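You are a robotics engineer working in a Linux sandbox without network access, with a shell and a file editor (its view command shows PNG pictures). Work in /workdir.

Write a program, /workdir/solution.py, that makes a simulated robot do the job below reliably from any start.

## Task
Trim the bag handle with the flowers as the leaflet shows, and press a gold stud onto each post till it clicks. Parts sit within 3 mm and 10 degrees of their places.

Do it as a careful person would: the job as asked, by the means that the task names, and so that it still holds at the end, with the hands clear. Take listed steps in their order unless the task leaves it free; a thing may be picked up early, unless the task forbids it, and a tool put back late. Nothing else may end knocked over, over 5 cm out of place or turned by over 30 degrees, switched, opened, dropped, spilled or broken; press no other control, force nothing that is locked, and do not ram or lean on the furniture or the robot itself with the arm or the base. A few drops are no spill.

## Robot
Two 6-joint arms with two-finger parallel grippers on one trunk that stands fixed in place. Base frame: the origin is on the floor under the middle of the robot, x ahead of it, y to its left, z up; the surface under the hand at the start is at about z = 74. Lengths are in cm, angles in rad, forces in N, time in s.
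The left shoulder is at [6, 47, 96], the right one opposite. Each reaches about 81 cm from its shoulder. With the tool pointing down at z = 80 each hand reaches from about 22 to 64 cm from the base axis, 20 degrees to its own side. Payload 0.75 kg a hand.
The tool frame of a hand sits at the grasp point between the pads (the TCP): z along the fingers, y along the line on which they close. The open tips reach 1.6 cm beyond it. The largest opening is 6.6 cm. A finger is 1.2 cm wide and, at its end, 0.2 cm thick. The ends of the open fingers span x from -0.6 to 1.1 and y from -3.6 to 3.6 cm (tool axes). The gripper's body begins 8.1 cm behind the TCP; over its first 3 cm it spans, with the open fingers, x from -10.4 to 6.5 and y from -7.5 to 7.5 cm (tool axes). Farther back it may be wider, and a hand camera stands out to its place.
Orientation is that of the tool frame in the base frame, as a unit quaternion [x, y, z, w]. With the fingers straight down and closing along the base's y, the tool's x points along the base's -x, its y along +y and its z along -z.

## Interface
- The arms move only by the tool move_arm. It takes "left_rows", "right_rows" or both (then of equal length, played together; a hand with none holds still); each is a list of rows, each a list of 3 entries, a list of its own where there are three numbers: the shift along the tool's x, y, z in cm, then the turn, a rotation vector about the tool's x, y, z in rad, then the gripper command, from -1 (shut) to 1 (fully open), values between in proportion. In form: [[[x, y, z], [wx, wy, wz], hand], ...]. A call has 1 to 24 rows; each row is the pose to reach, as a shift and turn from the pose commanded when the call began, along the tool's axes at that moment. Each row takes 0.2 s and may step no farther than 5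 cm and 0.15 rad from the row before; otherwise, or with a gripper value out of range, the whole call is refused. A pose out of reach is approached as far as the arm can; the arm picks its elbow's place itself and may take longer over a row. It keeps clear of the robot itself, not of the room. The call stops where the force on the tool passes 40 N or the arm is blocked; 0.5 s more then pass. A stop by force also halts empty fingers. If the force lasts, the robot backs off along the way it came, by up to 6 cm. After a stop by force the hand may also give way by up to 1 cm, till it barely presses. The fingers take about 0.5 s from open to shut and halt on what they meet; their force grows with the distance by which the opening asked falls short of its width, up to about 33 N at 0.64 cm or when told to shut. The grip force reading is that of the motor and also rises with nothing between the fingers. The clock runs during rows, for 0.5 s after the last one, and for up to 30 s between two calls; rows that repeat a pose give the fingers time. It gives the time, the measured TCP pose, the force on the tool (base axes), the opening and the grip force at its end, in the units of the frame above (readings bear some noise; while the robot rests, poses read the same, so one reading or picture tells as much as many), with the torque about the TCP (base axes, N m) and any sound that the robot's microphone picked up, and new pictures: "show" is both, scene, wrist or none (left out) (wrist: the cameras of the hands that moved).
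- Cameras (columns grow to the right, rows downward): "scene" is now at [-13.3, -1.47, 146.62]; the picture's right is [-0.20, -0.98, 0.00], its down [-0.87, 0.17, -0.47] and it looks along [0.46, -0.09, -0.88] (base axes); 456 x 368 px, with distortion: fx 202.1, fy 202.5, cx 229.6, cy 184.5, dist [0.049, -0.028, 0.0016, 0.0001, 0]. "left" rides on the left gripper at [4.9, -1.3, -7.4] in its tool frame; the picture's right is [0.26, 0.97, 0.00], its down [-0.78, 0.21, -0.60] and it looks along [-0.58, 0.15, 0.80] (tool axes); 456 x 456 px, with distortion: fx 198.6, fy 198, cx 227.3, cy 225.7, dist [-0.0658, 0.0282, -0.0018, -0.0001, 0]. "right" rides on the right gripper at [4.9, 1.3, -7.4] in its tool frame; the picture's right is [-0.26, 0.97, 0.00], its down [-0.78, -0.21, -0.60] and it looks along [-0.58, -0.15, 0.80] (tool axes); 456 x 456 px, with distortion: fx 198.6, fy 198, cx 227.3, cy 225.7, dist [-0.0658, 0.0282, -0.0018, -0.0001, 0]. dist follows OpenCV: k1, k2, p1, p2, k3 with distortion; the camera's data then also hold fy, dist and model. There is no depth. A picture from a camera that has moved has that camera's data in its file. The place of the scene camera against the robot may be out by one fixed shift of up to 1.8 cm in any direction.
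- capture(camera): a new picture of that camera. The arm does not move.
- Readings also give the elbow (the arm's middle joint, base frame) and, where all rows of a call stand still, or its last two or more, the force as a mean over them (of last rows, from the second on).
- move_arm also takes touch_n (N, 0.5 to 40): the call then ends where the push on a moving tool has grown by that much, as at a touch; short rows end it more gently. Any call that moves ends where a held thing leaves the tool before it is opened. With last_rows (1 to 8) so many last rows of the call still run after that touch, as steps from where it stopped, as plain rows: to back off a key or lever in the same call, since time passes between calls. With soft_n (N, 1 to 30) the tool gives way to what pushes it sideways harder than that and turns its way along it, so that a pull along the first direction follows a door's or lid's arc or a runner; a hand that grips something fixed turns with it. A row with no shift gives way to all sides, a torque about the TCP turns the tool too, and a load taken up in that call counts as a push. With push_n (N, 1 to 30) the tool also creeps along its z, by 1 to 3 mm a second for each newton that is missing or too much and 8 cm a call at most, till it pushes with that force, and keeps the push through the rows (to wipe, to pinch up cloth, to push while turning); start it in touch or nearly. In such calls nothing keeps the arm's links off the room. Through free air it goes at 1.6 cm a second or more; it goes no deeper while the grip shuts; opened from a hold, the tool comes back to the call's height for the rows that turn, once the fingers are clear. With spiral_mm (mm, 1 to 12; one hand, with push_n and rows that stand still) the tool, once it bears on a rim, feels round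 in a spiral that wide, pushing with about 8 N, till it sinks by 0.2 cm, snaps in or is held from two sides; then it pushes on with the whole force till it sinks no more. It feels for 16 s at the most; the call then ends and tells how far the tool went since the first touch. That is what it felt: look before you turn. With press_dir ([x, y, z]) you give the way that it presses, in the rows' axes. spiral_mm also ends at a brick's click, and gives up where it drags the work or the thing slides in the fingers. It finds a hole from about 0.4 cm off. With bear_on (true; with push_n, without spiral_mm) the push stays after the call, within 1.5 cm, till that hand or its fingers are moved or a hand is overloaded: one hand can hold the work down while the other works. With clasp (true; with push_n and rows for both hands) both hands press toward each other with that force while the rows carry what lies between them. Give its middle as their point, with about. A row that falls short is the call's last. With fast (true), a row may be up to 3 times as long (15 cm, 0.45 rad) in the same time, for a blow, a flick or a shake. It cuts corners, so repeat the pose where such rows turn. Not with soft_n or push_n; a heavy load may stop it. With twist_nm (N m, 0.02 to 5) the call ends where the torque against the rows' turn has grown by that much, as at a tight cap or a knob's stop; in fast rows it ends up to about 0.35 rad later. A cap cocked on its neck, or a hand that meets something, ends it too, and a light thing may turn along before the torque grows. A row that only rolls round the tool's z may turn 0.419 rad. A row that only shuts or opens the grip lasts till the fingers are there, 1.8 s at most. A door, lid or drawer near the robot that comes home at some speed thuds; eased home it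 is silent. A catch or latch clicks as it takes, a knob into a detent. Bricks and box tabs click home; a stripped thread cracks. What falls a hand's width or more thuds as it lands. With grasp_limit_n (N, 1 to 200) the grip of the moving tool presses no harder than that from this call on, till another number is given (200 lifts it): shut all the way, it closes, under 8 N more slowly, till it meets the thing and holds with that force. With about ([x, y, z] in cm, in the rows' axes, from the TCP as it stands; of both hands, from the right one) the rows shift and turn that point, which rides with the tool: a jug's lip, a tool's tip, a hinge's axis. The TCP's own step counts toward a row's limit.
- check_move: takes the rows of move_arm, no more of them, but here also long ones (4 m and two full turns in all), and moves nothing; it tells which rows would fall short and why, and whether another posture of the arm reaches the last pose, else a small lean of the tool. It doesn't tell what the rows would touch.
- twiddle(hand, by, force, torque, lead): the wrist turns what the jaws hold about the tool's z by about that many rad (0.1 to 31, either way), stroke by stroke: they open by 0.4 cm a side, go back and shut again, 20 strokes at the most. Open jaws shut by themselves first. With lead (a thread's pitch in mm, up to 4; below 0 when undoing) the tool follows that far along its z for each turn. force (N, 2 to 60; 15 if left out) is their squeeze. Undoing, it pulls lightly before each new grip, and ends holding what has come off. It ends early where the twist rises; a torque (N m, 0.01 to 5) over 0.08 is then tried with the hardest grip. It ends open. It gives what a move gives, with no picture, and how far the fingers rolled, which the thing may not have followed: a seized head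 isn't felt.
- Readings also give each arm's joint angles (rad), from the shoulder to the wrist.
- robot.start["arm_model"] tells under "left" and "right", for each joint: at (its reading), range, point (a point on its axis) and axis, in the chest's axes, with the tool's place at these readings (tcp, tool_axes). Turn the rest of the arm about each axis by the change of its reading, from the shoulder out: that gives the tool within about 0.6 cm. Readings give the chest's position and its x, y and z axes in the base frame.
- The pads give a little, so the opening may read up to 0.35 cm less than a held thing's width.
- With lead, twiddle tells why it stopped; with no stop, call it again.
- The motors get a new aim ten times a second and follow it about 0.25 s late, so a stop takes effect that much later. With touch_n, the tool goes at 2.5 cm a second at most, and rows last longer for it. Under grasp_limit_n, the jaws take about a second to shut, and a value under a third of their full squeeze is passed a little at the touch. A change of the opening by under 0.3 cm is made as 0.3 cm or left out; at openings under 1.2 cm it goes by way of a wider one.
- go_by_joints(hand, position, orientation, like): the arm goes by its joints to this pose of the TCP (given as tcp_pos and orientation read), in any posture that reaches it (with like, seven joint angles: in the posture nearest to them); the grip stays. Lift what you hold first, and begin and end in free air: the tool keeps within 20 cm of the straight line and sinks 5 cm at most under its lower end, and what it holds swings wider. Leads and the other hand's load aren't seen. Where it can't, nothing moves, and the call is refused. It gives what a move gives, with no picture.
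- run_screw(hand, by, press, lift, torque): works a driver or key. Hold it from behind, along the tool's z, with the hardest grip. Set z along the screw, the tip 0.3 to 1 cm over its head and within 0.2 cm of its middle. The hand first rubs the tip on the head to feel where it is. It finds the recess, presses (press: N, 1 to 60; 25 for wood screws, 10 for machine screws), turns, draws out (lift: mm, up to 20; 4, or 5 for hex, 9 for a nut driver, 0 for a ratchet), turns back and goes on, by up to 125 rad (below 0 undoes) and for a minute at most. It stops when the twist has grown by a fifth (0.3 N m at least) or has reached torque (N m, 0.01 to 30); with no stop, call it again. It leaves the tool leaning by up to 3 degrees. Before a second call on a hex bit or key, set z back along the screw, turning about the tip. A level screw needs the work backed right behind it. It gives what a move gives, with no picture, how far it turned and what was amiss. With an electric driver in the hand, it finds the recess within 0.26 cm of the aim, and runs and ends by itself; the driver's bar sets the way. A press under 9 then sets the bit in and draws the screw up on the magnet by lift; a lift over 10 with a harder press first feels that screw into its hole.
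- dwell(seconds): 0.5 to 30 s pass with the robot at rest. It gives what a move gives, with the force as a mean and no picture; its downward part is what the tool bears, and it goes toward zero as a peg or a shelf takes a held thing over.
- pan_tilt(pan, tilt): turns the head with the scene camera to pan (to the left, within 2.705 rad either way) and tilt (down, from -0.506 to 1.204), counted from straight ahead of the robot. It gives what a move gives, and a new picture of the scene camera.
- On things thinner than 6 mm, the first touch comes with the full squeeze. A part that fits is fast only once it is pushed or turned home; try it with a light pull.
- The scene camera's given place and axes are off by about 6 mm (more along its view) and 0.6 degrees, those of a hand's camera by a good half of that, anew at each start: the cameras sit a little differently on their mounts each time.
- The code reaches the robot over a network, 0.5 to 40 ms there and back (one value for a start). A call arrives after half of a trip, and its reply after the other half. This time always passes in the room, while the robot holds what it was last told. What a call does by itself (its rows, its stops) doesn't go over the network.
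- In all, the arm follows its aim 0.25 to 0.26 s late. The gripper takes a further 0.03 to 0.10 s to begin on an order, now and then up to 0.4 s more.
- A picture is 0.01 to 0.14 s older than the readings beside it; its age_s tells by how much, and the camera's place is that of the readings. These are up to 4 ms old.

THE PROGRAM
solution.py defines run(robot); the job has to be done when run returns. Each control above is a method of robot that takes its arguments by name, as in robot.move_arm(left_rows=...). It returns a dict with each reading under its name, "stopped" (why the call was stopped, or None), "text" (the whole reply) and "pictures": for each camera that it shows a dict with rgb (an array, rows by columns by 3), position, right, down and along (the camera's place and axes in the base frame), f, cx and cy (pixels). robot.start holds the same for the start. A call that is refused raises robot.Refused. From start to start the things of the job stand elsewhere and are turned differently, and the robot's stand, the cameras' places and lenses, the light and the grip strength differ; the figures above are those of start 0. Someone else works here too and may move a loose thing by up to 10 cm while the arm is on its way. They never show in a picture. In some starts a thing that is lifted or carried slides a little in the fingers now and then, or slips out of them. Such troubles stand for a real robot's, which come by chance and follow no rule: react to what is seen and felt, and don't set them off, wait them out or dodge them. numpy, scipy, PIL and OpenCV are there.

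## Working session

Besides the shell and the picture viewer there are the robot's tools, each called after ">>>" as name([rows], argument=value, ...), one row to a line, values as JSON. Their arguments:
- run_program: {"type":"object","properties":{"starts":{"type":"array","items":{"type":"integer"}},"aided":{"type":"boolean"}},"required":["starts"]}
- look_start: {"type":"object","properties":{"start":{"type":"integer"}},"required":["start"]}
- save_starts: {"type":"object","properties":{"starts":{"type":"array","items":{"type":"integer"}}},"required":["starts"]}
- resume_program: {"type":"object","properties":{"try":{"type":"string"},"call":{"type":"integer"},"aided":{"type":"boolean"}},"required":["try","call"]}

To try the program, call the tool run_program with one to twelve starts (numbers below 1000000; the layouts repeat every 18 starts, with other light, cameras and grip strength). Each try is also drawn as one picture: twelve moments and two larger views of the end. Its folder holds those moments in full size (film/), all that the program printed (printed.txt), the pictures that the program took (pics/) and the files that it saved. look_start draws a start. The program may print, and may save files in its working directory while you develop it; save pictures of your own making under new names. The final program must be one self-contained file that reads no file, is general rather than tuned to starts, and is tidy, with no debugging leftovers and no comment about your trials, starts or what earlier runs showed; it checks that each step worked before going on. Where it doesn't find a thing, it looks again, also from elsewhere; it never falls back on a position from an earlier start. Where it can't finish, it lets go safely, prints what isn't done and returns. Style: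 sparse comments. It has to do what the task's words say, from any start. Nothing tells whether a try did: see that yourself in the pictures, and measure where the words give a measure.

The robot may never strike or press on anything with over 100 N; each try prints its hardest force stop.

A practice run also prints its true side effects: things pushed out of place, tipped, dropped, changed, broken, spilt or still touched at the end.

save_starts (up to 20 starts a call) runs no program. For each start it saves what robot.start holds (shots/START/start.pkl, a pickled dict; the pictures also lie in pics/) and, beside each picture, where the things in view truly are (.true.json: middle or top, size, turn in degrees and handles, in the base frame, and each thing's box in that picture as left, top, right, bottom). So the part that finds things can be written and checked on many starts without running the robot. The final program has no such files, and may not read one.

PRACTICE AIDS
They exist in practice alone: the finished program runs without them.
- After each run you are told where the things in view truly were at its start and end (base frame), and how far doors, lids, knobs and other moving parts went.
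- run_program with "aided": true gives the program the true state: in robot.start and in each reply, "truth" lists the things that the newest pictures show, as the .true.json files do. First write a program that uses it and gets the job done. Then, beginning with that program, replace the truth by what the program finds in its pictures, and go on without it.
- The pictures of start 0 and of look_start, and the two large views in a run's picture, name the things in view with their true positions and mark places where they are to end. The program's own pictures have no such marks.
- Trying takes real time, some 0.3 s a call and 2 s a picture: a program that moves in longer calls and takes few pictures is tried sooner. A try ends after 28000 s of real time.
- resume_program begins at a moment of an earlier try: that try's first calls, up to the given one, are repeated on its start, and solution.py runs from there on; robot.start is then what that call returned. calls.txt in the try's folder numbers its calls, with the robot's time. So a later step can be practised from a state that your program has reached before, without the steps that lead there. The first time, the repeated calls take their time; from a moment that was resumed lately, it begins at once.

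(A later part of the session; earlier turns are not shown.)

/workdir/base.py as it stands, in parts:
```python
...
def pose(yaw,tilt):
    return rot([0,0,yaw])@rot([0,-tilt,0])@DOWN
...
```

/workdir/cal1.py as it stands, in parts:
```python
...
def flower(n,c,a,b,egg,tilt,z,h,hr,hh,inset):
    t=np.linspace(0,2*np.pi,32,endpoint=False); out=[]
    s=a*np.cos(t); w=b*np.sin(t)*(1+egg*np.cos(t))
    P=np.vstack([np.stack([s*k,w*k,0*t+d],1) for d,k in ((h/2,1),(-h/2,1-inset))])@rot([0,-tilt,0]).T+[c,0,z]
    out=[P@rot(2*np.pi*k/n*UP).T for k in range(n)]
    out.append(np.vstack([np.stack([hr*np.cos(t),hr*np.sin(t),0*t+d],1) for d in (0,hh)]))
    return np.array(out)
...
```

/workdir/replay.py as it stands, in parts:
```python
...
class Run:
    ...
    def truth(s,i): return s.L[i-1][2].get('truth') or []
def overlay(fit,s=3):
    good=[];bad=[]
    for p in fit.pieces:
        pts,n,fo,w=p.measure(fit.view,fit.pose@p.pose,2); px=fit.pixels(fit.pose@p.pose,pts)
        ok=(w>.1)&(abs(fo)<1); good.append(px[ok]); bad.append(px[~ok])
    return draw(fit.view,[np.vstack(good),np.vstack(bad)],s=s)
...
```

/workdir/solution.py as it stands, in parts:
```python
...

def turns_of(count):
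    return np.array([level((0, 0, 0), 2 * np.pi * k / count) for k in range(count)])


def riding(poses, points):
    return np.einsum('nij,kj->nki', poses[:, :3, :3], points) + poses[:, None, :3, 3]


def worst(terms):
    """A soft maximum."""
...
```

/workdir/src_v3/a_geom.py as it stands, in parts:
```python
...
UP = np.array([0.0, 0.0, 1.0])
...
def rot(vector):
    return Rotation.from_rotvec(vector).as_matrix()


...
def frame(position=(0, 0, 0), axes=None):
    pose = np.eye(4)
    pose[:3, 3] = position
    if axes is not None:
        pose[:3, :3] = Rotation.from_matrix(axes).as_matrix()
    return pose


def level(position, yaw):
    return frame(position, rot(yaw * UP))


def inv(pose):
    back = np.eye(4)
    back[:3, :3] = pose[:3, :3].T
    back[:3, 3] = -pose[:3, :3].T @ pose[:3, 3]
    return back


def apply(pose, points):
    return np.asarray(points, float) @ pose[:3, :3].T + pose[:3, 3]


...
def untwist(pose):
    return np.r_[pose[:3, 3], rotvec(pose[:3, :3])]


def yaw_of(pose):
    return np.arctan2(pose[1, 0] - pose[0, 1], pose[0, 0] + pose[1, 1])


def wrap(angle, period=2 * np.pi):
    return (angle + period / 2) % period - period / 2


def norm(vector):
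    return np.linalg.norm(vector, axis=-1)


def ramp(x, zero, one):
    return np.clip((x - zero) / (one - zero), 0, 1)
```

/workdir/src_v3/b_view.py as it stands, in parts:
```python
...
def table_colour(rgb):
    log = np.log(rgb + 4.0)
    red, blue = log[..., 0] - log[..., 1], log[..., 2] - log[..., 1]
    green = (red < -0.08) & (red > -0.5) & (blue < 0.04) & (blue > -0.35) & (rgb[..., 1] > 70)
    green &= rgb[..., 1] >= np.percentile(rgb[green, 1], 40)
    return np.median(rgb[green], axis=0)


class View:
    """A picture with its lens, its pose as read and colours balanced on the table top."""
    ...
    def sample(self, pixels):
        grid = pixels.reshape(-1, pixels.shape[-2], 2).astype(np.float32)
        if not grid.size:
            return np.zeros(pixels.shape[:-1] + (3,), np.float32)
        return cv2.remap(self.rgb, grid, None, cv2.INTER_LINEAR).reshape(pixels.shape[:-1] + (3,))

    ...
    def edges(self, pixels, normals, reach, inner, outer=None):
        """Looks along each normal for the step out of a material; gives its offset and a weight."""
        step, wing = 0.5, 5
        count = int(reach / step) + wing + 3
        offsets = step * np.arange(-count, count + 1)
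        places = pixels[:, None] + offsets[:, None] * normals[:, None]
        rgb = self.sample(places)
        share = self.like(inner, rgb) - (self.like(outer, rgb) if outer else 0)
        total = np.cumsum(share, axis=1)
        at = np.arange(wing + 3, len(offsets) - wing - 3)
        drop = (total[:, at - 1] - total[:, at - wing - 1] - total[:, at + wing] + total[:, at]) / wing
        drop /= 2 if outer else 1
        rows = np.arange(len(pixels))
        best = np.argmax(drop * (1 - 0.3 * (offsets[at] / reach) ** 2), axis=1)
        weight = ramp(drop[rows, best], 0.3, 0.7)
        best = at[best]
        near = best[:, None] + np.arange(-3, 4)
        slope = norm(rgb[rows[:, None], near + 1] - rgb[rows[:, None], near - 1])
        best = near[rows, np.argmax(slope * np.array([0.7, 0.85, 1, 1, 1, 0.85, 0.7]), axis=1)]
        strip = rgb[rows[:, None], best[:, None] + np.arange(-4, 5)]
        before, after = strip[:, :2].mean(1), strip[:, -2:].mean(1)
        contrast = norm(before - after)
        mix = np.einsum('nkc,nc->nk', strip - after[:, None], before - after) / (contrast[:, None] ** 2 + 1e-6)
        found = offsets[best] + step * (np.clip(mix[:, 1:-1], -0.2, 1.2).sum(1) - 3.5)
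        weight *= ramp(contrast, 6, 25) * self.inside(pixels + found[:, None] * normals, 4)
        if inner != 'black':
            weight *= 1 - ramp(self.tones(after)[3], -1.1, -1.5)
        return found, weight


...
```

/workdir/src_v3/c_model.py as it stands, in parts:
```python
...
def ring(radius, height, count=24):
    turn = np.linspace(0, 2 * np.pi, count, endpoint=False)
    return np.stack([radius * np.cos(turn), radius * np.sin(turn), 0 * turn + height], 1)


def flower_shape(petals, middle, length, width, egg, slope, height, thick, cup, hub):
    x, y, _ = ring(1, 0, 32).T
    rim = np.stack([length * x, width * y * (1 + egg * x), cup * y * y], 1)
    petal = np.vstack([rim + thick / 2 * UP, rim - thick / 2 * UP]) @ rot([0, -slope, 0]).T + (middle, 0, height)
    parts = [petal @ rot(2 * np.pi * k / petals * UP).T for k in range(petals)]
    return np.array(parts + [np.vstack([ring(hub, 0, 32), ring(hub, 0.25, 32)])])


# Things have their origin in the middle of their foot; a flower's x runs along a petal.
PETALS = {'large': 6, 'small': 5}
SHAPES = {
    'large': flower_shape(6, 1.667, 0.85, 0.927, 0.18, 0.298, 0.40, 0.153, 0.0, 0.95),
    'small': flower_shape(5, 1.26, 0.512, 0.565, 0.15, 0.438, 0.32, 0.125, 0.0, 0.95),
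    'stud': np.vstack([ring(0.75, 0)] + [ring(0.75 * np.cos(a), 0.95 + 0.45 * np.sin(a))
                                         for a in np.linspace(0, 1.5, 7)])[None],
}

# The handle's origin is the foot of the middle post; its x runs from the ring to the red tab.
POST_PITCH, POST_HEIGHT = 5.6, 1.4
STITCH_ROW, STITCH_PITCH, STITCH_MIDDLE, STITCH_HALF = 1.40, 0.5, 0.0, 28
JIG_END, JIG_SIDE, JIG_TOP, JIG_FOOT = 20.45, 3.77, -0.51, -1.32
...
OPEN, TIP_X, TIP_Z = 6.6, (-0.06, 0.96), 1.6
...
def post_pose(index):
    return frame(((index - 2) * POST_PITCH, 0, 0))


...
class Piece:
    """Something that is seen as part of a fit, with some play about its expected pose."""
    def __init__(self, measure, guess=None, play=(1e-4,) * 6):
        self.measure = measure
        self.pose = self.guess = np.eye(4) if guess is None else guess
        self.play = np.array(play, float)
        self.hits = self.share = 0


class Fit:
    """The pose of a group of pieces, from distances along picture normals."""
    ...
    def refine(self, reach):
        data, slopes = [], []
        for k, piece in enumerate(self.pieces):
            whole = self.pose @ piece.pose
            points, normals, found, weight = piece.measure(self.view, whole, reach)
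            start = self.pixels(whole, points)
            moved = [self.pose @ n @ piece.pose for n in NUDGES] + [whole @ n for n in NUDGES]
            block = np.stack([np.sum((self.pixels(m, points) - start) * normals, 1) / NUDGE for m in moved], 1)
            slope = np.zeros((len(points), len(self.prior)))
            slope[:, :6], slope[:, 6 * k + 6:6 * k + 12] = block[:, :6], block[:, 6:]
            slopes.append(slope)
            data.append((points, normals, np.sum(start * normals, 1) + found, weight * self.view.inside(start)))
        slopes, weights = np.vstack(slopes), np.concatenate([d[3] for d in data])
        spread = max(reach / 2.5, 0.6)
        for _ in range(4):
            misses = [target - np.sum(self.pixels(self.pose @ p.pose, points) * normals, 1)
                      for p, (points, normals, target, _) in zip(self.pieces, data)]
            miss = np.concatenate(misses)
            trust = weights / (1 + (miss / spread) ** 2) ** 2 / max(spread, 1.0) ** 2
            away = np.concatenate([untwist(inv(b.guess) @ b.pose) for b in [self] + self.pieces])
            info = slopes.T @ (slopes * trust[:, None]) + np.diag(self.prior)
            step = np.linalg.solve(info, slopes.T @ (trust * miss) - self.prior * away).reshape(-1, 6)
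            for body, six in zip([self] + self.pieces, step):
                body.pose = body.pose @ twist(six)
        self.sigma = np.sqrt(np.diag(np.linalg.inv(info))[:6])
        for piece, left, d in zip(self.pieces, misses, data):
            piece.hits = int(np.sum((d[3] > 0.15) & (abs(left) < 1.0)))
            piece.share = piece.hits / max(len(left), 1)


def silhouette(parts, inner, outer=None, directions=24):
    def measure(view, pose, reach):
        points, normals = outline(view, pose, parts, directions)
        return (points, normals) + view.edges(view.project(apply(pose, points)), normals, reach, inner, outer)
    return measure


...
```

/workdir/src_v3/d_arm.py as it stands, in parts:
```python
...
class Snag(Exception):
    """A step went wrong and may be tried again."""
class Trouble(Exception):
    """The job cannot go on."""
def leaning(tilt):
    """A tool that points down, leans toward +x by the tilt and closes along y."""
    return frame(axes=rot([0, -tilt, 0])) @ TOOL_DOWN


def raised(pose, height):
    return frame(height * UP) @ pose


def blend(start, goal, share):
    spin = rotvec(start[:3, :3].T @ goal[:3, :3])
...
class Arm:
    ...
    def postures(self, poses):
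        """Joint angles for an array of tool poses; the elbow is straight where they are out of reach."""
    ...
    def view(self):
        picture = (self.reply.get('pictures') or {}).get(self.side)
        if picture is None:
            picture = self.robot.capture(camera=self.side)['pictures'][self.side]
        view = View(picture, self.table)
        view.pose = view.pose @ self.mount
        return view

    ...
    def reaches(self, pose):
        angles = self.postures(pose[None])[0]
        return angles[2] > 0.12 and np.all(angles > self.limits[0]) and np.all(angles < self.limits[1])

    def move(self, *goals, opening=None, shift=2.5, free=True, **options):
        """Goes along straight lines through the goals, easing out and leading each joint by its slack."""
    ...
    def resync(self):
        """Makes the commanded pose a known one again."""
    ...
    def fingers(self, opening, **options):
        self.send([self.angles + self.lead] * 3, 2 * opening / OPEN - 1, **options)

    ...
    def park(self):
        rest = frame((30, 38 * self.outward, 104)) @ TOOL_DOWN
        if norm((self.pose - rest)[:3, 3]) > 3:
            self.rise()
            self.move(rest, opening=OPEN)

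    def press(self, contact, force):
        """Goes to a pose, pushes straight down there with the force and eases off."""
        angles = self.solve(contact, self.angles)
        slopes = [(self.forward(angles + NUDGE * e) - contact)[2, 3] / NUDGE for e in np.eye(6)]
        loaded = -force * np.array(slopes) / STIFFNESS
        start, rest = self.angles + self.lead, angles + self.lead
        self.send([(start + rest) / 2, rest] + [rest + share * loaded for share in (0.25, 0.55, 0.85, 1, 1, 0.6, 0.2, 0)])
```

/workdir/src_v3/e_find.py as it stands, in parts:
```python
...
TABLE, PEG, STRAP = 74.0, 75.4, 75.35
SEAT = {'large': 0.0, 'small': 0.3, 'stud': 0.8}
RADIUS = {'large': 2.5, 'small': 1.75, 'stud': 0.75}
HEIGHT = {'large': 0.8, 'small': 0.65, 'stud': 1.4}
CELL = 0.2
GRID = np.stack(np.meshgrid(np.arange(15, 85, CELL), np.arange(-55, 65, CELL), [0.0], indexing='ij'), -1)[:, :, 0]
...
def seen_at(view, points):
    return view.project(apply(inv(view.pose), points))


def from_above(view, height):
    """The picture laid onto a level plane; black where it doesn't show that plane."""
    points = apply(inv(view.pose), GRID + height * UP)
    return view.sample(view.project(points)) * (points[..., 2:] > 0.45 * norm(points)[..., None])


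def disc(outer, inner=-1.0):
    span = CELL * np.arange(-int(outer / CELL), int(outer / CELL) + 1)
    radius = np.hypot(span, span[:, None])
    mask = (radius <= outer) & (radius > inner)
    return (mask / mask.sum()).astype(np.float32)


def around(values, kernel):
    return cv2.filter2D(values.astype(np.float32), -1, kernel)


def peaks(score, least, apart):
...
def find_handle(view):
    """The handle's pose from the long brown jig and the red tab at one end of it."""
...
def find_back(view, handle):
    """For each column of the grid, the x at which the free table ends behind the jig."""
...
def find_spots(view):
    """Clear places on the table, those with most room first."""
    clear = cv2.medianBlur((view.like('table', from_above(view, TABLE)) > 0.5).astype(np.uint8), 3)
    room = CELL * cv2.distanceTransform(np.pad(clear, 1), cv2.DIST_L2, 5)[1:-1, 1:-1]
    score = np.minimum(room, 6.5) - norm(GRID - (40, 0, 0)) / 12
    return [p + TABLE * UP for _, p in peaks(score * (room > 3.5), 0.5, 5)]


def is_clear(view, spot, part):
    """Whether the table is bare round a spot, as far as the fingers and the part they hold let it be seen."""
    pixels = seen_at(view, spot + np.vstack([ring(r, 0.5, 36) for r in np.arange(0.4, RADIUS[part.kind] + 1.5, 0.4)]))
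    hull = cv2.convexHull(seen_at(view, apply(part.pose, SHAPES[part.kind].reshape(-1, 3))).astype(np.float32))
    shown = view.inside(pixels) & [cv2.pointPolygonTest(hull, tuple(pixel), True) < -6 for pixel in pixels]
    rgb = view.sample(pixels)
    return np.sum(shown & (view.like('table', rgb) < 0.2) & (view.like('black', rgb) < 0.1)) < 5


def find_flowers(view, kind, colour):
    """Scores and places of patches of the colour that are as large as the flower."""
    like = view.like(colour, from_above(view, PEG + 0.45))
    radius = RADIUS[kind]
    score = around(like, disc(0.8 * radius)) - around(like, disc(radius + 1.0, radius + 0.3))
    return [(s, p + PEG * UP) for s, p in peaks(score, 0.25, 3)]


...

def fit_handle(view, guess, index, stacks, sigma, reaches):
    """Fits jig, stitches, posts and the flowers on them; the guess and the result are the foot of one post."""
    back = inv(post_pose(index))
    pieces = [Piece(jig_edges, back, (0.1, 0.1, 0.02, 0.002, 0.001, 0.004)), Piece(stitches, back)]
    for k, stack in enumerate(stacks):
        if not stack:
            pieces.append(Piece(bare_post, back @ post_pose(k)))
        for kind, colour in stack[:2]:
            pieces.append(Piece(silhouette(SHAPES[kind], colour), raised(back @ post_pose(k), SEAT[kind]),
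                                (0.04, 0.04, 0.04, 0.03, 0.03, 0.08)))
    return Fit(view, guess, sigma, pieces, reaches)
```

View /workdir/v/a.png

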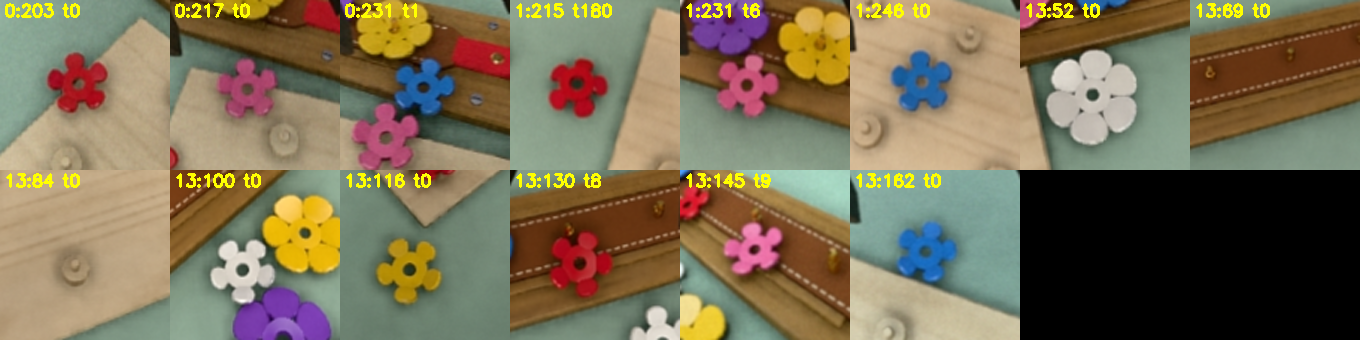

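```bash
cd /workdir && python3 - <<'E'
def sub(f,a,b):
    s=open(f).read(); assert s.count(a)==1,(f,a,s.count(a)); open(f,'w').write(s.replace(a,b))
a,b,c,d,e='src/a_geom.py src/b_view.py src/c_model.py src/d_arm.py src/e_find.py'.split()
sub(a,"""def inv(pose):""","""def turns_of(count):
    return np.array([level((0, 0, 0), 2 * np.pi * k / count) for k in range(count)])


def raised(pose, height):
    return frame(height * UP) @ pose


def inv(pose):""")
sub(d,"""def raised(pose, height):
    return frame(height * UP) @ pose


""","")
sub(d,"""        view.pose = view.pose @ self.mount
""","""        view.pose, view.arm = view.pose @ self.mount, self
""")
sub(b,"""        share = self.like(inner, rgb) - (self.like(outer, rgb) if outer else 0)
""","""        share = self.like(inner, rgb) - (self.like(outer, rgb) if outer else 0)
        if inner == 'gold':
            tones = np.stack(self.tones(rgb)[:3], -1) * (1, 1, 0.3)
            share *= ramp(norm(tones - tones[:, -4:].mean(1, keepdims=True)), 0.1, 0.25)
""")
sub(c,"""# Things have their origin in the middle of their foot; a flower's x runs along a petal.
PETALS = {'large': 6, 'small': 5}
SHAPES = {
    'large': flower_shape(6, 1.667, 0.85, 0.927, 0.18, 0.298, 0.40, 0.153, 0.0, 0.95),
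    'small': flower_shape(5, 1.26, 0.512, 0.565, 0.15, 0.438, 0.32, 0.125, 0.0, 0.95),
    'stud': np.vstack([ring(0.75, 0)] + [ring(0.75 * np.cos(a), 0.95 + 0.45 * np.sin(a))
                                         for a in np.linspace(0, 1.5, 7)])[None],
}
""","""class Form:
    \"\"\"A kind of part in one way of lying. The origin is under its middle; x runs along a petal or toward a lying stud's dome.\"\"\"

    def __init__(self, shape, count, turn=(0, 0, 0)):
        self.shape = shape @ rot(turn).T
        self.shape -= (self.shape[..., 0].mean() * (count == 1), 0, self.shape[..., 2].min())
        self.count, self.turns = count, turns_of(count)
        self.radius, self.height = norm(self.shape[..., :2]).max(), self.shape[..., 2].max()


LARGE = Form(flower_shape(6, 1.667, 0.85, 0.927, 0.18, 0.298, 0.40, 0.153), 6)
SMALL = Form(flower_shape(5, 1.26, 0.512, 0.565, 0.15, 0.438, 0.32, 0.125), 5)
STUD = Form(np.vstack([ring(0.75, 0)] + [ring(0.75 * np.cos(a), 0.95 + 0.45 * np.sin(a)) for a in np.linspace(0, 1.5, 7)])[None], 24)
LARGE_OVER, SMALL_OVER, STUD_OVER = (Form(form.shape, form.count, (np.pi, 0, 0)) for form in (LARGE, SMALL, STUD))
STUD_LYING = Form(STUD.shape, 1, (0, np.pi / 2, 0))
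PEG_FORM, POST_FORM = (Form(np.vstack([ring(radius, 0), ring(radius, 1.4)])[None], 24) for radius in (0.7, 0.2))
FORMS = {'large': (LARGE, LARGE_OVER), 'small': (SMALL, SMALL_OVER), 'stud': (STUD, STUD_LYING, STUD_OVER)}
""")
sub(c,"self.shape -= (self.shape[..., 0].mean() * (count == 1), 0, self.shape[..., 2].min())","self.shape -= (0.6 * (count == 1), 0, self.shape[..., 2].min())")
sub(c,"height, thick, cup, hub):","height, thick):")
sub(c,"cup * y * y], 1)","0 * x], 1)")
sub(c,"ring(hub, 0, 32), ring(hub, 0.25, 32)","ring(0.95, 0, 32), ring(0.95, 0.25, 32)")
sub(c,"POST_PITCH, POST_HEIGHT = 5.6, 1.4","POST_PITCH, POST_HEIGHT, STRAP_SIDE = 5.6, 1.4, 1.8")
sub(c,"""            piece.share = piece.hits / max(len(left), 1)
""","""            piece.share = piece.hits / max(len(left), 1)
            piece.match = np.sum(ramp(d[3], 0, 0.3) * np.exp(-(left / 0.8) ** 2)) / max(len(left), 1)
""")
sub(c,"self.hits = self.share = 0","self.hits = self.share = self.match = 0")
sub(e,"""RADIUS = {'large': 2.5, 'small': 1.75, 'stud': 0.75}
HEIGHT = {'large': 0.8, 'small': 0.65, 'stud': 1.4}
""","")
sub(e,"RADIUS[part.kind] + 1.5","part.form.radius + 1.5")
sub(e,"SHAPES[part.kind].reshape","part.form.shape.reshape")
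s=open(e).read()
i,j=s.index('def find_flowers'),s.index('def fit_handle')
s=s[:i]+'''def find_flowers(view, radius, colour, foot):
    """Scores and places of patches of the colour that are as large as the flower."""
    like = view.like(colour, from_above(view, foot + 0.45))
    score = around(like, disc(0.8 * radius)) - around(like, disc(radius + 1.0, radius + 0.3))
    return [(s, p + foot * UP) for s, p in peaks(score, 0.25, 3)]


def find_studs(view, handle, foot):
    """Scores and places of small golden spots on the table and, with lower scores, on wood."""
    rgb = from_above(view, foot + 0.7)
    red, blue, _, light = view.tones(rgb)
    jig = apply(inv(handle), GRID)
    gold = ramp(red - blue, 0.0, 0.55) * ramp(blue, -0.1, -0.3) * ramp(red, 0.6, 0.4) * ramp(light, -1.8, -1.3)
    gold *= (abs(jig[..., 0]) > JIG_END) | (abs(jig[..., 1]) > JIG_SIDE)
    table = around(view.like('table', rgb), disc(1.9, 1.2))
    score = (around(gold, disc(0.6)) - around(gold, disc(1.9, 1.2))) * ramp(table, 0.3, 0.6)
    ground = cv2.medianBlur(np.clip(-100 * blue, 0, 255).astype(np.uint8), 21) / -100
    deeper = ramp(ground - blue, 0.1, 0.35) * ramp(red, 0.8, 0.6) * ramp(light, -1.8, -1.3)
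    score = np.maximum(score, 0.4 * (around(deeper, disc(0.6)) - 2 * around(deeper, disc(1.9, 1.2))))
    return [(s, p + foot * UP) for s, p in peaks(score, 0.15, 1.3)]


def with_petal(view, form, colour, pose):
    """The pose turned about its own axis to where the flower shows a petal."""
    rise = 0.65 * np.array([0.7, 0.8, 0.9, 1.0])
    rims = np.array([ring(z / 0.65 * form.radius, z if form in (LARGE, SMALL) else form.height - z, 120) for z in rise])
    like = view.like(colour, view.sample(seen_at(view, apply(pose, rims)))).sum(0)
    return pose @ level((0, 0, 0), np.angle(like @ np.exp(2j * np.pi * form.count * np.arange(120) / 120)) / form.count)


def fit_part(view, form, colour, guess, sigma, reaches):
    piece = Piece(silhouette(form.shape, colour, directions=48 if colour == 'gold' else 24))
    fit = Fit(view, guess, sigma, [piece], reaches)
    fit.form, fit.share, fit.match = form, piece.share, piece.match
    return fit


def fit_loose(view, form, colour, pose, slant):
    """Fits a part near a pose; a flower's turn is looked for, and it may slant by so much more."""
    if colour == 'gold':
        return fit_part(view, form, colour, pose, [0.7, 0.7, 0.7, 1e-4, 1e-4, 0.3 if form is STUD_LYING else 1e-4], (6, 4, 3, 2, 2))
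    return fit_part(view, form, colour, with_petal(view, form, colour, pose), [1, 1, 1, slant, slant, 0.15], (8, 8, 6, 4, 3, 2, 2))


def fit_fallen(view, kind, colour, point):
    """The best fit among all the ways in which a part may lie."""
    fits = []
    for form in FORMS[kind]:
        stances = turns_of(8) if form is STUD_LYING else [np.eye(4)]
        fits += [fit_loose(view, form, colour, frame(point) @ stance, 0.1) for stance in stances]
        for way in ring(0.45, 0, 6) if kind != 'stud' else ():
            fits.append(fit_loose(view, form, colour, frame(point, rot(way)), 0.2))
    return max(fits, key=lambda fit: fit.match + 0.3 * fit.place[2, 2])


'''+s[j:]
open(e,'w').write(s)
sub(e,"""        for kind, colour in stack[:2]:
            pieces.append(Piece(silhouette(SHAPES[kind], colour), raised(back @ post_pose(k), SEAT[kind]),
""","""        for part in stack[:2]:
            pieces.append(Piece(silhouette(part.form.shape, part.colour), back @ post_pose(k) @ level(SEAT[part.kind] * UP, part.turn),
""")
E
cat > src/f_plan.py <<'E'


# ---------------------------------------------------------------- choosing arm and grip

PAD = np.array([(1.45, 0, -0.55), (0.96, 0, 1.6), (-0.06, 0, 1.6), (-0.55, 0, -0.55)])
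BODY = np.array([(x, y, -8.1) for x, half in ((-10.4, 4), (-3, 7.5), (3, 7.5), (6.5, 3)) for y in (-half, 0, half)])
LEAFLET_LEAN = 0.45
TRUNK_X = 24.6
LOW_TILTS, HIGH_TILTS = (-0.45, -0.3, -0.15, 0.0, 0.1, 0.2, 0.3, 0.4, 0.5), (0.56, 0.62, 0.68, 0.74, 0.8, 0.86)
TILTS = LOW_TILTS + HIGH_TILTS


def holding(tilts, low, high, places=(np.eye(4),)):
    """Tool poses with the lowest tip at one height and the middle of the pads over a place at another."""
    tools = []
    for tilt in tilts:
        pad = apply(leaning(tilt), PAD)
        lift = low - pad[:, 2].min()
        pad[:, 2] += lift
        cuts = [a[0] + (b[0] - a[0]) * (high - a[2]) / (b[2] - a[2])
                for a, b in zip(pad, pad[1:]) if (a[2] - high) * (b[2] - high) < 0]
        tools += [place @ frame((-np.mean(cuts), 0, lift)) @ leaning(tilt) for place in places]
    return tools


def tipped(form, tool, roll):
    """A held part's pose over a spot when the hand has rolled about its closing line and come down as far as it may."""
    turn = frame(axes=rot(-roll * tool[:3, 1]))
    points = np.vstack([apply(turn, form.shape.reshape(-1, 3)), apply(turn @ tool, PAD), apply(turn @ tool, BODY) - 1.3 * UP])
    return frame(-apply(turn, form.height / 2 * UP) * (1, 1, 0) - (points[:, 2].min() - 0.3) * UP) @ turn


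class Holds:
    """Tool poses on a part, the width that they meet, the opening to come with, and the roll that turns the part over."""

    def __init__(self, form, width, opening, tools, roll=0.0):
        self.form, self.width, self.opening, self.tools = form, width, opening, np.array(tools)
        self.tilts = -np.arcsin(self.tools[:, 2, 0])
        self.rolls = -roll * np.sign(self.tilts)
        self.tips = np.array([tipped(form, tool, turn) if roll else np.eye(4) for tool, turn in zip(self.tools, self.rolls)])


# A large flower is held in two notches; a small one by a notch and a petal or, from far aslant, by two petals.
NOTCH = [level((0, 0, 0), k * np.pi / 10) for k in (-1, 1, 9, 11)]
PETALS = [level((0.42, 0, 0), turn) for turn in (0, np.pi)]
HOLDS = {holds.form: holds for holds in (
    Holds(LARGE, 4.52, 6.0, holding(TILTS, 0.15, 0.55)),
    Holds(SMALL, 3.14, 4.7, holding(LOW_TILTS, 0.22, 0.5, NOTCH[:2]) + holding(HIGH_TILTS, 0.1, 0.5, PETALS)),
    Holds(STUD, 1.36, 3.0, holding(TILTS, 0.35, 0.5)),
    Holds(LARGE_OVER, 4.52, 6.0, holding(LOW_TILTS, 0.0, 0.3)),
    Holds(SMALL_OVER, 3.14, 4.7, holding(LOW_TILTS, 0.0, 0.2, NOTCH[:2])),
    Holds(STUD_OVER, 1.36, 3.0, holding(TILTS, 0.5, 0.9)),
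    Holds(STUD_LYING, 1.36, 3.0, holding(TILTS, 0.25, 0.75, turns_of(2))))}
FLIPS = {holds.form: holds for holds in (
    Holds(LARGE_OVER, 4.52, 6.0, holding([-0.45], 0.0, 0.3), 1.75),
    Holds(SMALL_OVER, 3.14, 4.7, holding([-0.45], 0.0, 0.2, NOTCH[:2]), 1.75),
    Holds(STUD_OVER, 1.36, 3.0, holding([-0.5, 0.8], 0.5, 0.9), 1.3),
    Holds(STUD_LYING, 1.36, 3.0, holding([-0.55], 0.25, 0.75) + holding([0.8], 0.25, 0.75, turns_of(2)[1:]), 1.4))}
ON_TOP = Holds(SMALL, 3.14, 4.2, holding(LOW_TILTS, 0.38, 0.55, NOTCH[:2]) + holding(HIGH_TILTS, 0.34, 0.55, PETALS))


def riding(poses, points):
    return np.einsum('...ij,kj->...ki', poses[..., :3, :3], points) + poses[..., None, :3, 3]


def worst(*terms):
    """A soft maximum."""
    return sum(np.maximum(term, 0) ** 6 for term in terms) ** (1 / 6)


class Room:
    """What the hands have to keep clear of."""

    def __init__(self, handle, back):
        self.handle, self.back = handle, back

    def strain(self, arm, poses, reserve=0.0):
        """How awkward each tool pose is; from 1 on it is not to be used."""
        joints = []
        for lift in (0, 5):
            angles = arm.postures(raised(poses, lift).reshape(-1, 4, 4))
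            spare = np.minimum(angles - arm.limits[0], arm.limits[1] - angles).min(1) - reserve
            joints.append([(0.9 - angles[:, 2]) / 0.65, (0.25 - spare) / 0.25, abs(angles[:, 3]) / 1.7,
                           (0.75 - angles[:, 4]) / 0.5, abs(angles[:, 5]) / 2.3])
        body = riding(poses, BODY)
        foot = np.interp(body[..., 1], GRID[0, :, 1], self.back)
        leaflet = foot + LEAFLET_LEAN * (body[..., 2] - TABLE) - body[..., 0]
        trunk = riding(poses, [(0, 0, -8)])[..., 0, :]
        trunk = trunk[..., 0] + 0.3 * np.maximum(trunk[..., 2] - 88, 0) - TRUNK_X
        terms = [*np.max(joints, axis=0).reshape((-1,) + trunk.shape), (5 - leaflet.min(-1)) / 3.5, (5 - trunk) / 4.3,
                 (TABLE + 5 - body[..., 2].min(-1)) / 4]
        return worst(*terms) + 3 * np.maximum(np.max(terms, axis=0) - 1, 0)

    def gaps(self, points, others):
        x, y, z = np.moveaxis(apply(inv(self.handle), points), -1, 0)
        gaps = [np.maximum(abs(x) - JIG_END, np.maximum(abs(y) - side, z - top))
                for side, top in ((JIG_SIDE, JIG_TOP), (STRAP_SIDE, -0.2))]
        gaps += [np.maximum(norm((points - part.pose[:3, 3])[..., :2]) - part.form.radius,
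                            points[..., 2] - part.pose[2, 3] - part.form.height) for part in others]
        return np.min(gaps, axis=(0, -1))

    def crowding(self, poses, opening, others, floor=0.0):
        """How near the open fingertips and the gripper's body come to other things; from 0.9 on they touch."""
        tips = riding(poses, [(x, side * (opening / 2 + y), z) for side in (-1, 1)
                              for x, y, z in ((-0.06, 0.1, 1.6), (0.96, 0.1, 1.6), (-0.3, 0.4, 0.5), (1.2, 0.4, 0.5))])
        gaps = np.minimum(self.gaps(tips, others), tips[..., 2].min(-1) - floor + 0.4) / 0.5
        gaps = np.minimum(gaps, self.gaps(riding(poses, BODY), others) / 1.2)
        return 0.9 - np.maximum(gaps, 0) + 0.15 * np.maximum(-gaps, 0)


class Grip:
    """The easiest way for a hand to take a part from a pose to one of the goals, unlike the grips that failed."""

    def __init__(self, room, arm, holds, start, goals, others=(), failed=(), reserve=0.0):
        tools = (start @ holds.form.turns)[:, None] @ holds.tools
        floor = apply(start, holds.form.shape)[..., 2].min()
        take = worst(room.strain(arm, tools), room.crowding(tools, holds.opening, others, floor))
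        for tool in failed:
            take += 0.25 * ramp(abs(tools[..., :3, 1] @ tool[:3, 1]), 0.9, 0.97)
        ends = goals[:, None] @ holds.tips @ holds.tools
        put = room.strain(arm, ends, reserve)
        if goals[0, 2, 3] == TABLE:
            put = worst(put, room.crowding(ends, holds.opening, others))
        if holds.rolls.any():
            put = worst(put, room.strain(arm, raised(goals[:, None] @ holds.tools, 4)))
        strains = worst(take.min(0), put.min(0)) + 0.1 * abs(holds.tilts - 0.3)
        best = strains.argmin()
        turn = holds.form.turns[take[:, best].argmin()]
        self.arm, self.holds, self.strain, self.roll = arm, holds, strains[best], holds.rolls[best]
        self.tool, self.goal = turn @ holds.tools[best], goals[put[:, best].argmin()] @ inv(turn)
        self.part = self.seat = None


def easiest(grips):
    return min(grips, key=lambda grip: grip.strain)
E
cat > src/g_job.py <<'E'


# ---------------------------------------------------------------- the job

# The leaflet's colours, from the ring to the red tab.
COLOURS = {'large': ('pink', 'blue', 'white', 'purple', 'yellow'), 'small': ('white', 'yellow', 'red', 'pink', 'blue')}
RELEASE = {'large': 0.3, 'small': 0.8, 'stud': 0.85}
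DITHER = [(0, 0, 0), (0, 0, 0), (0, 0.15, 0), (0, -0.15, 0), (0.15, 0, 0), (-0.15, 0, 0)]
WIGGLE = [(r * np.cos(40 * r), r * np.sin(40 * r), 1.05) for r in np.linspace(0.08, 0.35, 16)] + [(0, 0, 0.9)]
CARRY = 78.2
FORCES = (26, 30, 34)
STUD_TOP = 2.25
SWEEP = [(x, y, TABLE) for x in (30, 44, 58) for y in (-32, -11, 10, 31, 52)]
ACROSS = [(0, y, 0) for y in (0, -1.4, 1.4)]
WIDE = [(x, y, 0) for x in (0, -2, 2) for y in (0, -2, 2)]
FAR, NEAR = (40, 30, 20, 12, 8, 8, 5, 3, 2, 2, 2), (8, 6, 4, 3, 2, 2)


class Fixture:
    def __init__(self, form, pose):
        self.form, self.pose = form, pose


class Part:
    def __init__(self, kind, colour, pose=None):
        self.kind, self.colour, self.form, self.pose = kind, colour, FORMS[kind][0], pose
        self.seated, self.lost, self.turn = False, False, 0.0
        self.failed = []

    def settle(self, fit):
        """Takes the one of a fit's like poses that is nearest to what it had."""
        poses = fit.place @ fit.form.turns
        self.form, self.pose = fit.form, poses[np.argmax(poses[:, :3, 0] @ self.pose[:3, 0])]

    def is_near(self, other, distance):
        return other.pose is not None and norm((other.pose - self.pose)[:2, 3]) < distance

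    def __str__(self):
        return 'a gold stud' if self.kind == 'stud' else 'the %s %s flower' % (self.kind, self.colour)


class Job:
    def __init__(self, robot):
        self.robot = robot
        self.arms = [Arm(robot, 'left'), Arm(robot, 'right')]
        self.flowers = [Part(kind, colour) for kind in COLOURS for colour in COLOURS[kind]]
        self.studs, self.spots, self.fixtures = [], [], []
        self.stacks = [[] for _ in range(5)]
        self.posts, self.room = {}, None
        self.shift = np.zeros(3)
        self.grip = None

    # ---- looking

    def use(self, arm):
        for other in self.arms:
            if other is not arm:
                other.park()

    def overview(self, pan=0.0):
        self.use(None)
        picture = self.robot.pan_tilt(pan=pan, tilt=0.93)['pictures']['scene']
        view = View(picture, table_colour(picture['rgb'].astype(float)))
        view.pose[:3, 3] += self.shift
        return view

    def look(self, point, arms, distance, tilts=(0.1, 0.3, 0.5, 0.7)):
        """A hand camera's picture of a point, from the easiest pose."""
        poses = np.vstack([frame(point) @ turns_of(12) @ leaning(tilt) @ frame((0, 0, -distance)) for tilt in tilts])
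        strains = [self.room.strain(arm, poses) for arm in arms]
        arm, strain = min(zip(arms, strains), key=lambda pair: pair[1].min())
        if strain.min() > 1:
            return None
        self.use(arm)
        arm.rise()
        arm.move(poses[strain.argmin()], opening=None if self.grip else OPEN, show='wrist')
        return arm.view()

    def survey(self):
        for arm in self.arms:
            arm.park()
            arm.resync()
        for pan in (0.0, 0.25, -0.25):
            view = self.overview(pan)
            handle = find_handle(view)
            if handle is not None:
                break
        else:
            raise Trouble('the handle was not found')
        self.room = Room(handle, find_back(view, handle))
        for arm in self.arms[::-1]:
            self.study_handle(arm)
        self.shift = np.mean([(posts[2] - handle)[:3, 3] for posts in self.posts.values()], axis=0) * (1, 1, 0)
        view.pose[:3, 3] += self.shift
        handle = frame(self.shift) @ handle
        self.room = Room(handle, find_back(view, handle))
        self.spots = find_spots(view)
        self.studs = [Part('stud', 'gold', frame(point)) for point in self.candidates(view, Part('stud', 'gold'))[:5]]
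        for group in (self.flowers[:5], self.flowers[5:]):
            found = [points[0] for points in (self.candidates(view, part) for part in group) if points]
            for part in group if found else ():
                part.pose = frame(np.median(found, axis=0))
                part.pose = frame((self.candidates(view, part, 14) + [part.pose[:3, 3]])[0])
        self.fixtures = [Fixture(POST_FORM, handle @ post_pose(k)) for k in range(5)]

    def study_handle(self, arm):
        self.posts[arm] = posts = [self.room.handle @ post_pose(k) for k in range(5)]
        for index in sorted(range(5), key=lambda k: norm((posts[k] - arm.base)[:3, 3]))[:3]:
            view = self.look(posts[index][:3, 3], [arm], 14)
            if view is not None and self.sight_handle(view, index, WIDE):
                self.posts[arm] = [posts[index] @ inv(post_pose(index)) @ post_pose(k) for k in range(5)]
                return
        raise Trouble('the %s hand does not see the handle' % arm.side)

    def sight_handle(self, view, index, offsets=()):
        """Corrects where the arm has a post; with offsets, from several rough guesses."""
        guess = self.posts[view.arm][index]
        fits = [fit_handle(view, guess @ frame(offset), index, self.stacks, [1, 1, 1, 0.04, 0.04, 0.04], FAR) for offset in offsets]
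        fits = fits or [fit_handle(view, guess, index, self.stacks, [0.2, 0.2, 0.2, 0.01, 0.01, 0.01], NEAR)]
        fit = max(fits, key=lambda fit: fit.hits)
        if fit.hits < (70 if offsets is WIDE else 40 if offsets else 25):
            return False
        self.posts[view.arm][index] = fit.place
        return True

    def sight_post(self, view, index, first):
        if not self.sight_handle(view, index, ACROSS if first else ()):
            self.study_handle(view.arm)
            raise Snag('the handle is lost from sight')
        return self.posts[view.arm][index]

    def watch(self, index, distance=8):
        """A picture of a post, by a hand that is there already or else from the easiest pose."""
        for arm in self.arms:
            post = self.posts[arm][index]
            if norm((arm.pose - post)[:3, 3]) < 4:
                arm.move(raised(arm.pose, 3), shift=1, free=False, show='wrist')
                view = arm.view()
                break
        else:
            view = self.look(post[:3, 3], self.arms, distance, (0.1, 0.3, 0.5, 0.7, 0.85))
        if view is None:
            raise Snag('post %d cannot be looked at' % (index + 1))
        self.sight_post(view, index, True)
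        return view

    def is_on_post(self, view, part, index):
        """Whether the picture shows a part on the post; notes how it is turned."""
        form = FORMS[part.kind][0]
        seat = raised(self.posts[view.arm][index], SEAT[part.kind])
        if form is STUD:
            fit = fit_part(view, form, 'gold', raised(seat, 0.1), [0.1, 0.1, 0.1, 1e-4, 1e-4, 1e-4], NEAR[2:])
        else:
            fit = fit_part(view, form, part.colour, with_petal(view, form, part.colour, seat), [0.15, 0.15, 0.4, 0.05, 0.05, 0.15], NEAR)
        miss = untwist(inv(seat) @ fit.place)
        if fit.share < 0.35 or norm(miss[:2]) > 0.3 or abs(miss[2]) > 0.3:
            return False
        part.form, part.pose, part.turn = form, fit.place, wrap(miss[5], 2 * np.pi / form.count)
        return True

    def others(self, part):
        return [other for other in self.flowers + self.studs + self.fixtures if other.pose is not None and not part.is_near(other, 0.9)]

    def candidates(self, view, part, within=np.inf):
        """Places at which the picture may show the part, the likeliest first."""
        if part.kind == 'stud':
            found = find_studs(view, self.room.handle, TABLE if part.pose is None else part.pose[2, 3])
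        else:
            found = find_flowers(view, part.form.radius, part.colour, PEG if part.pose is None else part.pose[2, 3])
        known = [(other.pose[:3, 3], other.form.radius + 0.5) for other in self.flowers + self.studs
                 if other is not part and other.colour == part.colour and other.pose is not None and (other.seated or other.kind == 'large')]
        if part.colour == 'red':
            known.append((apply(self.room.handle, (17, 0, 0)), 3))
        ranked = []
        for score, point in found:
            away = 0 if part.pose is None else norm((point - part.pose[:3, 3])[:2])
            behind = point[0] > min(np.interp(point[1], GRID[0, :, 1], self.room.back), 74) or point[1] < -44
            if away < within and not behind and all(norm((point - place)[:2]) > radius for place, radius in known):
                ranked.append((away / 20 - score, len(ranked), point))
        return [point for _, _, point in sorted(ranked)]

    def sight(self, view, part, within):
        """Finds a part in a hand camera's picture and notes its pose."""
        for point in self.candidates(view, part, within)[:3]:
            if part.lost:
                fit = fit_fallen(view, part.kind, part.colour, point)
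            else:
                fit = fit_loose(view, part.form, part.colour, frame(point, part.pose[:3, :3]), 0.05)
            if fit.share > 0.5 and TABLE - 1.5 < fit.place[2, 3] < PEG + 2.5:
                part.settle(fit)
                return True
        return False

    def places(self, part):
        """Where to look for a part: where it last was, where the head sees the like, and all over the table."""
        last = self.room.handle[:3, 3] if part.pose is None else part.pose[:3, 3]
        if part.pose is not None:
            yield last
        view = self.overview()
        self.spots = find_spots(view)
        yield from self.candidates(view, part)[:3]
        yield from sorted(SWEEP, key=lambda point: norm(point - last))

    def search(self, part):
        """Finds a lost part, and sees from near and aslant how it lies."""
        part.lost = True
        for point in self.places(part):
            part.pose = frame((point[0], point[1], TABLE + 0.5))
            view = self.look(part.pose[:3, 3], self.arms, 14)
            if view is not None and self.sight(view, part, 20):
                view = self.look(part.pose[:3, 3], self.arms, 5, (0.45, 0.6, 0.75))
                if view is None or self.sight(view, part, 2.5):
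                    part.lost = False
                    return
        raise Trouble('%s was not found' % part)

    # ---- choosing

    def holds(self, part):
        on_top = part.form is SMALL and any(part.is_near(other, 2.5) for other in self.flowers[:5])
        return ON_TOP if on_top else HOLDS[part.form]

    def clear_spots(self, others):
        return [frame(spot) for spot in self.spots
                if all(norm((other.pose[:3, 3] - spot)[:2]) > other.form.radius + 4 for other in others)]

    def onward(self, part, start, index, arms, others=(), failed=()):
        """The easiest grip that takes a part straight to its post or, if it lies wrong, turns it over."""
        grips = []
        for arm in arms:
            if part.form in FLIPS:
                grips += [Grip(self.room, arm, FLIPS[part.form], start, spot @ turns_of(24), others, failed)
                          for spot in self.clear_spots(self.others(part))[:4]]
            else:
                seat = raised(self.posts[arm][index], SEAT[part.kind])
                holds = self.holds(part) if start is part.pose else HOLDS[part.form]
                grips.append(Grip(self.room, arm, holds, start, seat @ part.form.turns, others, failed))
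                grips[-1].seat = inv(seat) @ grips[-1].goal
        if not grips:
            raise Trouble('there is no room to turn %s over' % part)
        return easiest(grips)

    def choose(self, part, index, arms):
        """A grip that gets the part on or, where that is too awkward, to a clear spot on the way."""
        others = self.others(part)
        best = self.onward(part, part.pose, index, arms, others, part.failed)
        least = best.strain - 0.12
        for spot in self.clear_spots(others)[:5] if best.strain > 0.8 else ():
            for goals in spot @ (turns_of(8)[:, None] if part.form is STUD_LYING else turns_of(24)[None]):
                for arm in arms:
                    first = Grip(self.room, arm, self.holds(part), part.pose, goals, others, part.failed)
                    if first.strain < least:
                        strain = worst(first.strain, self.onward(part, first.goal, index, self.arms).strain)
                        if strain < least:
                            best, least = first, strain - 0.05
        return best

    # ---- handling

    def home_in(self, arm, goal, aim, heights, tolerance):
        """Comes down over a goal that is measured anew in each picture."""
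        for step, height in enumerate(heights + heights[-1:] * 3):
            arm.move(raised(goal, height), show='wrist')
            if step and arm.pose[2, 3] > goal[2, 3] + height + 0.5:
                raise Snag('something is in the way')
            goal = aim(arm.view(), step == 0)
            miss = (arm.pose - raised(goal, height))[:3, 3]
            if step >= len(heights) - 1 and norm(miss[:2]) < tolerance and abs(miss[2]) < 0.15:
                break

    def approach(self, part, index):
        """Brings the best hand near enough to see a part and its neighbours; gives the grip for it."""
        if part.lost or part.pose is None:
            self.search(part)
        grip = self.choose(part, index, self.arms)
        arm, before = grip.arm, Fixture(part.form, part.pose)
        stands = np.array([raised(part.pose @ grip.tool @ frame((0, 0, -back)), up) for back, up in ((10, 0), (6, 4), (4, 7))])
        self.use(arm)
        arm.rise()
        arm.move(stands[np.argmin(self.room.strain(arm, stands) + (0, 0.15, 0.3))], opening=OPEN, show='wrist')
        view = arm.view()
        if not self.sight(view, part, 14) or not part.is_near(before, 3):
            part.lost = True
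            raise Snag('%s has moved' % part)
        for other in self.flowers + self.studs:
            if other is not part and part.is_near(other, 8) and not (other.seated or other.lost or other.kind == part.kind == 'stud'):
                self.sight(view, other, 4)
        return self.choose(part, index, [arm])

    def take(self, part, index):
        def aim(view, first):
            turn = [1e-4, 1e-4, 0.1 if part.form is STUD_LYING else 1e-4] if part.kind == 'stud' else [0.04, 0.04, 0.1]
            fit = fit_part(view, part.form, part.colour, part.pose, [0.7 if first else 0.3] * 3 + turn, (16, 12) * first + NEAR)
            if fit.share > (0.6 if first else 0.35):
                part.pose = fit.place
            elif not (first and self.sight(view, part, 3)):
                raise Snag('%s is lost from sight' % part)
            return part.pose @ grip.tool

        grip = self.approach(part, index)
        arm = grip.arm
        part.failed.append(part.pose @ grip.tool)
        arm.grip = 2 * grip.holds.opening / OPEN - 1
        try:
            self.home_in(arm, part.pose @ grip.tool, aim, [4.5, 1.8, 0.5, 0], 0.15)
        except Snag:
            part.lost = True
            raise
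        grip.tool, grip.part = inv(part.pose) @ arm.pose, part
        if part.pose[2, 3] > TABLE + 0.9 and part.kind != 'stud':
            self.fixtures.append(Fixture(PEG_FORM, raised(part.pose, -0.8)))
        self.grip = grip
        arm.fingers(0, grasp_limit_n=200 if part.kind == 'stud' else 20)
        self.check_hold()
        arm.move(raised(arm.pose, max(CARRY - part.pose[2, 3], 2)), shift=0.7, free=False, show='wrist')
        self.sight_held(arm.view(), True)
        part.failed.clear()

    def is_held(self):
        return abs(self.grip.arm.opening - self.grip.holds.width) < (0.2 if self.grip.part.kind == 'stud' else 0.6)

    def check_hold(self):
        if not self.is_held():
            raise Snag('%s is not in the fingers' % self.grip.part)

    def sight_held(self, view, first):
        grip, part = self.grip, self.grip.part
        self.check_hold()
        slide = 0.3 if first else 0.15
        sigma = [slide, 0.1, slide] + ([0.01, 0.03, 1e-4] if part.kind == 'stud' else [0.05, 0.05, 0.08])
        fit = fit_part(view, part.form, part.colour, grip.arm.pose @ inv(grip.tool), sigma, (12,) * first + NEAR)
        if fit.share > 0.45:
            grip.tool = inv(fit.place) @ grip.arm.pose
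        part.pose = grip.arm.pose @ inv(grip.tool)

    def let_go(self, gap):
        grip, self.grip = self.grip, None
        grip.part.pose = grip.arm.pose @ inv(grip.tool)
        grip.arm.fingers(min(max(grip.arm.opening, grip.holds.width) + gap, OPEN))

    def lay_down(self):
        """Sets the held part down on a clear spot of the table, turned over if the grip is meant for that."""
        grip, arm, part = self.grip, self.grip.arm, self.grip.part
        others = self.others(part)
        turns = level((0, 0, 0), yaw_of(grip.goal))[None] if part.form is STUD_LYING and not grip.roll else turns_of(24)
        for spot in sorted(self.clear_spots(others), key=lambda spot: norm((spot - grip.goal)[:3, 3])):
            tip = tipped(part.form, grip.tool, grip.roll) if grip.roll else np.eye(4)
            hovers, ends = raised(spot @ turns @ grip.tool, CARRY - TABLE), spot @ turns @ tip @ grip.tool
            strain = worst(self.room.strain(arm, hovers), self.room.strain(arm, ends), self.room.crowding(ends, arm.opening + 1.5, others))
            if strain.min() < 1.3:
                arm.move(hovers[strain.argmin()], show='wrist')
                view = arm.view()
                self.sight_held(view, True)
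                if is_clear(view, spot[:3, 3], part):
                    end = spot @ turns[strain.argmin()] @ tip @ grip.tool
                    if grip.roll:
                        arm.move(raised(end, 3))
                    arm.move(raised(end, 1.0))
                    arm.move(raised(end, -0.2), shift=0.4, free=False)
                    self.check_hold()
                    self.let_go(1.5)
                    part.lost |= bool(grip.roll)
                    arm.rise()
                    return
        self.spots = find_spots(self.overview())
        raise Snag('there is no clear spot for %s' % part)

    def thread(self, index):
        """Lowers the held part over its post and lets go."""
        grip, arm, part = self.grip, self.grip.arm, self.grip.part

        def goal():
            return self.posts[arm][index] @ frame(dither) @ grip.seat @ grip.tool

        def aim(view, first):
            self.sight_held(view, first)
            self.sight_post(view, index, first)
            if not arm.reaches(raised(goal(), RELEASE[part.kind] + 0.2)):
                grip.seat = None
                raise Snag('post %d is out of reach with this grip' % (index + 1))
            return goal()

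        def where():
            return (inv(self.posts[arm][index]) @ part.pose)[:3, 3]

        def is_on(*path):
            arm.move(*path, shift=0.3, free=False, show='wrist')
            aim(arm.view(), False)
            return where()[2] < POST_HEIGHT - 0.2 and norm(where()[:2]) < 0.35

        dither = DITHER[0]
        arm.move(raised(goal(), 3.6), show='wrist')
        aim(arm.view(), True)
        for dither in DITHER:
            self.home_in(arm, goal(), lambda view, _: aim(view, False), [2.5, 1.9], 0.08)
            if is_on(raised(goal(), 0.9)) or is_on(*[frame(offset) @ goal() for offset in WIGGLE]):
                if is_on(raised(arm.pose, RELEASE[part.kind] - where()[2])):
                    self.let_go(1.1 if part.kind == 'stud' else 0.7)
                    return
        grip.seat, part.lost = None, True
        raise Snag('%s missed its post' % part)

    def is_pressed(self, arm, index, force):
        """Pushes a stud home with the fingertips."""
        tips = (turns_of(24)[:, None] @ holding([tilt for tilt in TILTS if tilt >= 0], STUD_TOP, STUD_TOP + 0.05)).reshape(-1, 4, 4)
        poses = self.posts[arm][index] @ tips
        turn = Rotation.from_matrix((inv(arm.pose) @ poses)[:, :3, :3]).magnitude()
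        tip = tips[np.argmin(self.room.strain(arm, poses, 0.05) + 0.3 * turn)]
        arm.fingers(0.6)
        self.home_in(arm, self.posts[arm][index] @ tip, lambda view, first: self.sight_post(view, index, first) @ tip, [1.2, 0.4], 0.08)
        arm.clicked = False
        arm.press(self.posts[arm][index] @ tip, force)
        return arm.clicked

    def straighten(self, part, index):
        """Grips a flower on its post and turns it to where it belongs."""
        seat = level(SEAT[part.kind] * UP, part.turn)
        grip = easiest(Grip(self.room, arm, self.holds(part), self.posts[arm][index] @ seat, self.posts[arm][index] @ part.form.turns,
                            [other for other in self.others(part) if other.form in (LARGE, SMALL)]) for arm in self.arms)
        arm, tool = grip.arm, seat @ grip.tool
        self.use(arm)
        arm.rise()
        arm.grip = 2 * grip.holds.opening / OPEN - 1
        self.home_in(arm, self.posts[arm][index] @ tool, lambda view, first: self.sight_post(view, index, first) @ tool, [5, 2, 0.7, 0], 0.08)
        arm.fingers(0, grasp_limit_n=8)
        post = self.posts[arm][index]
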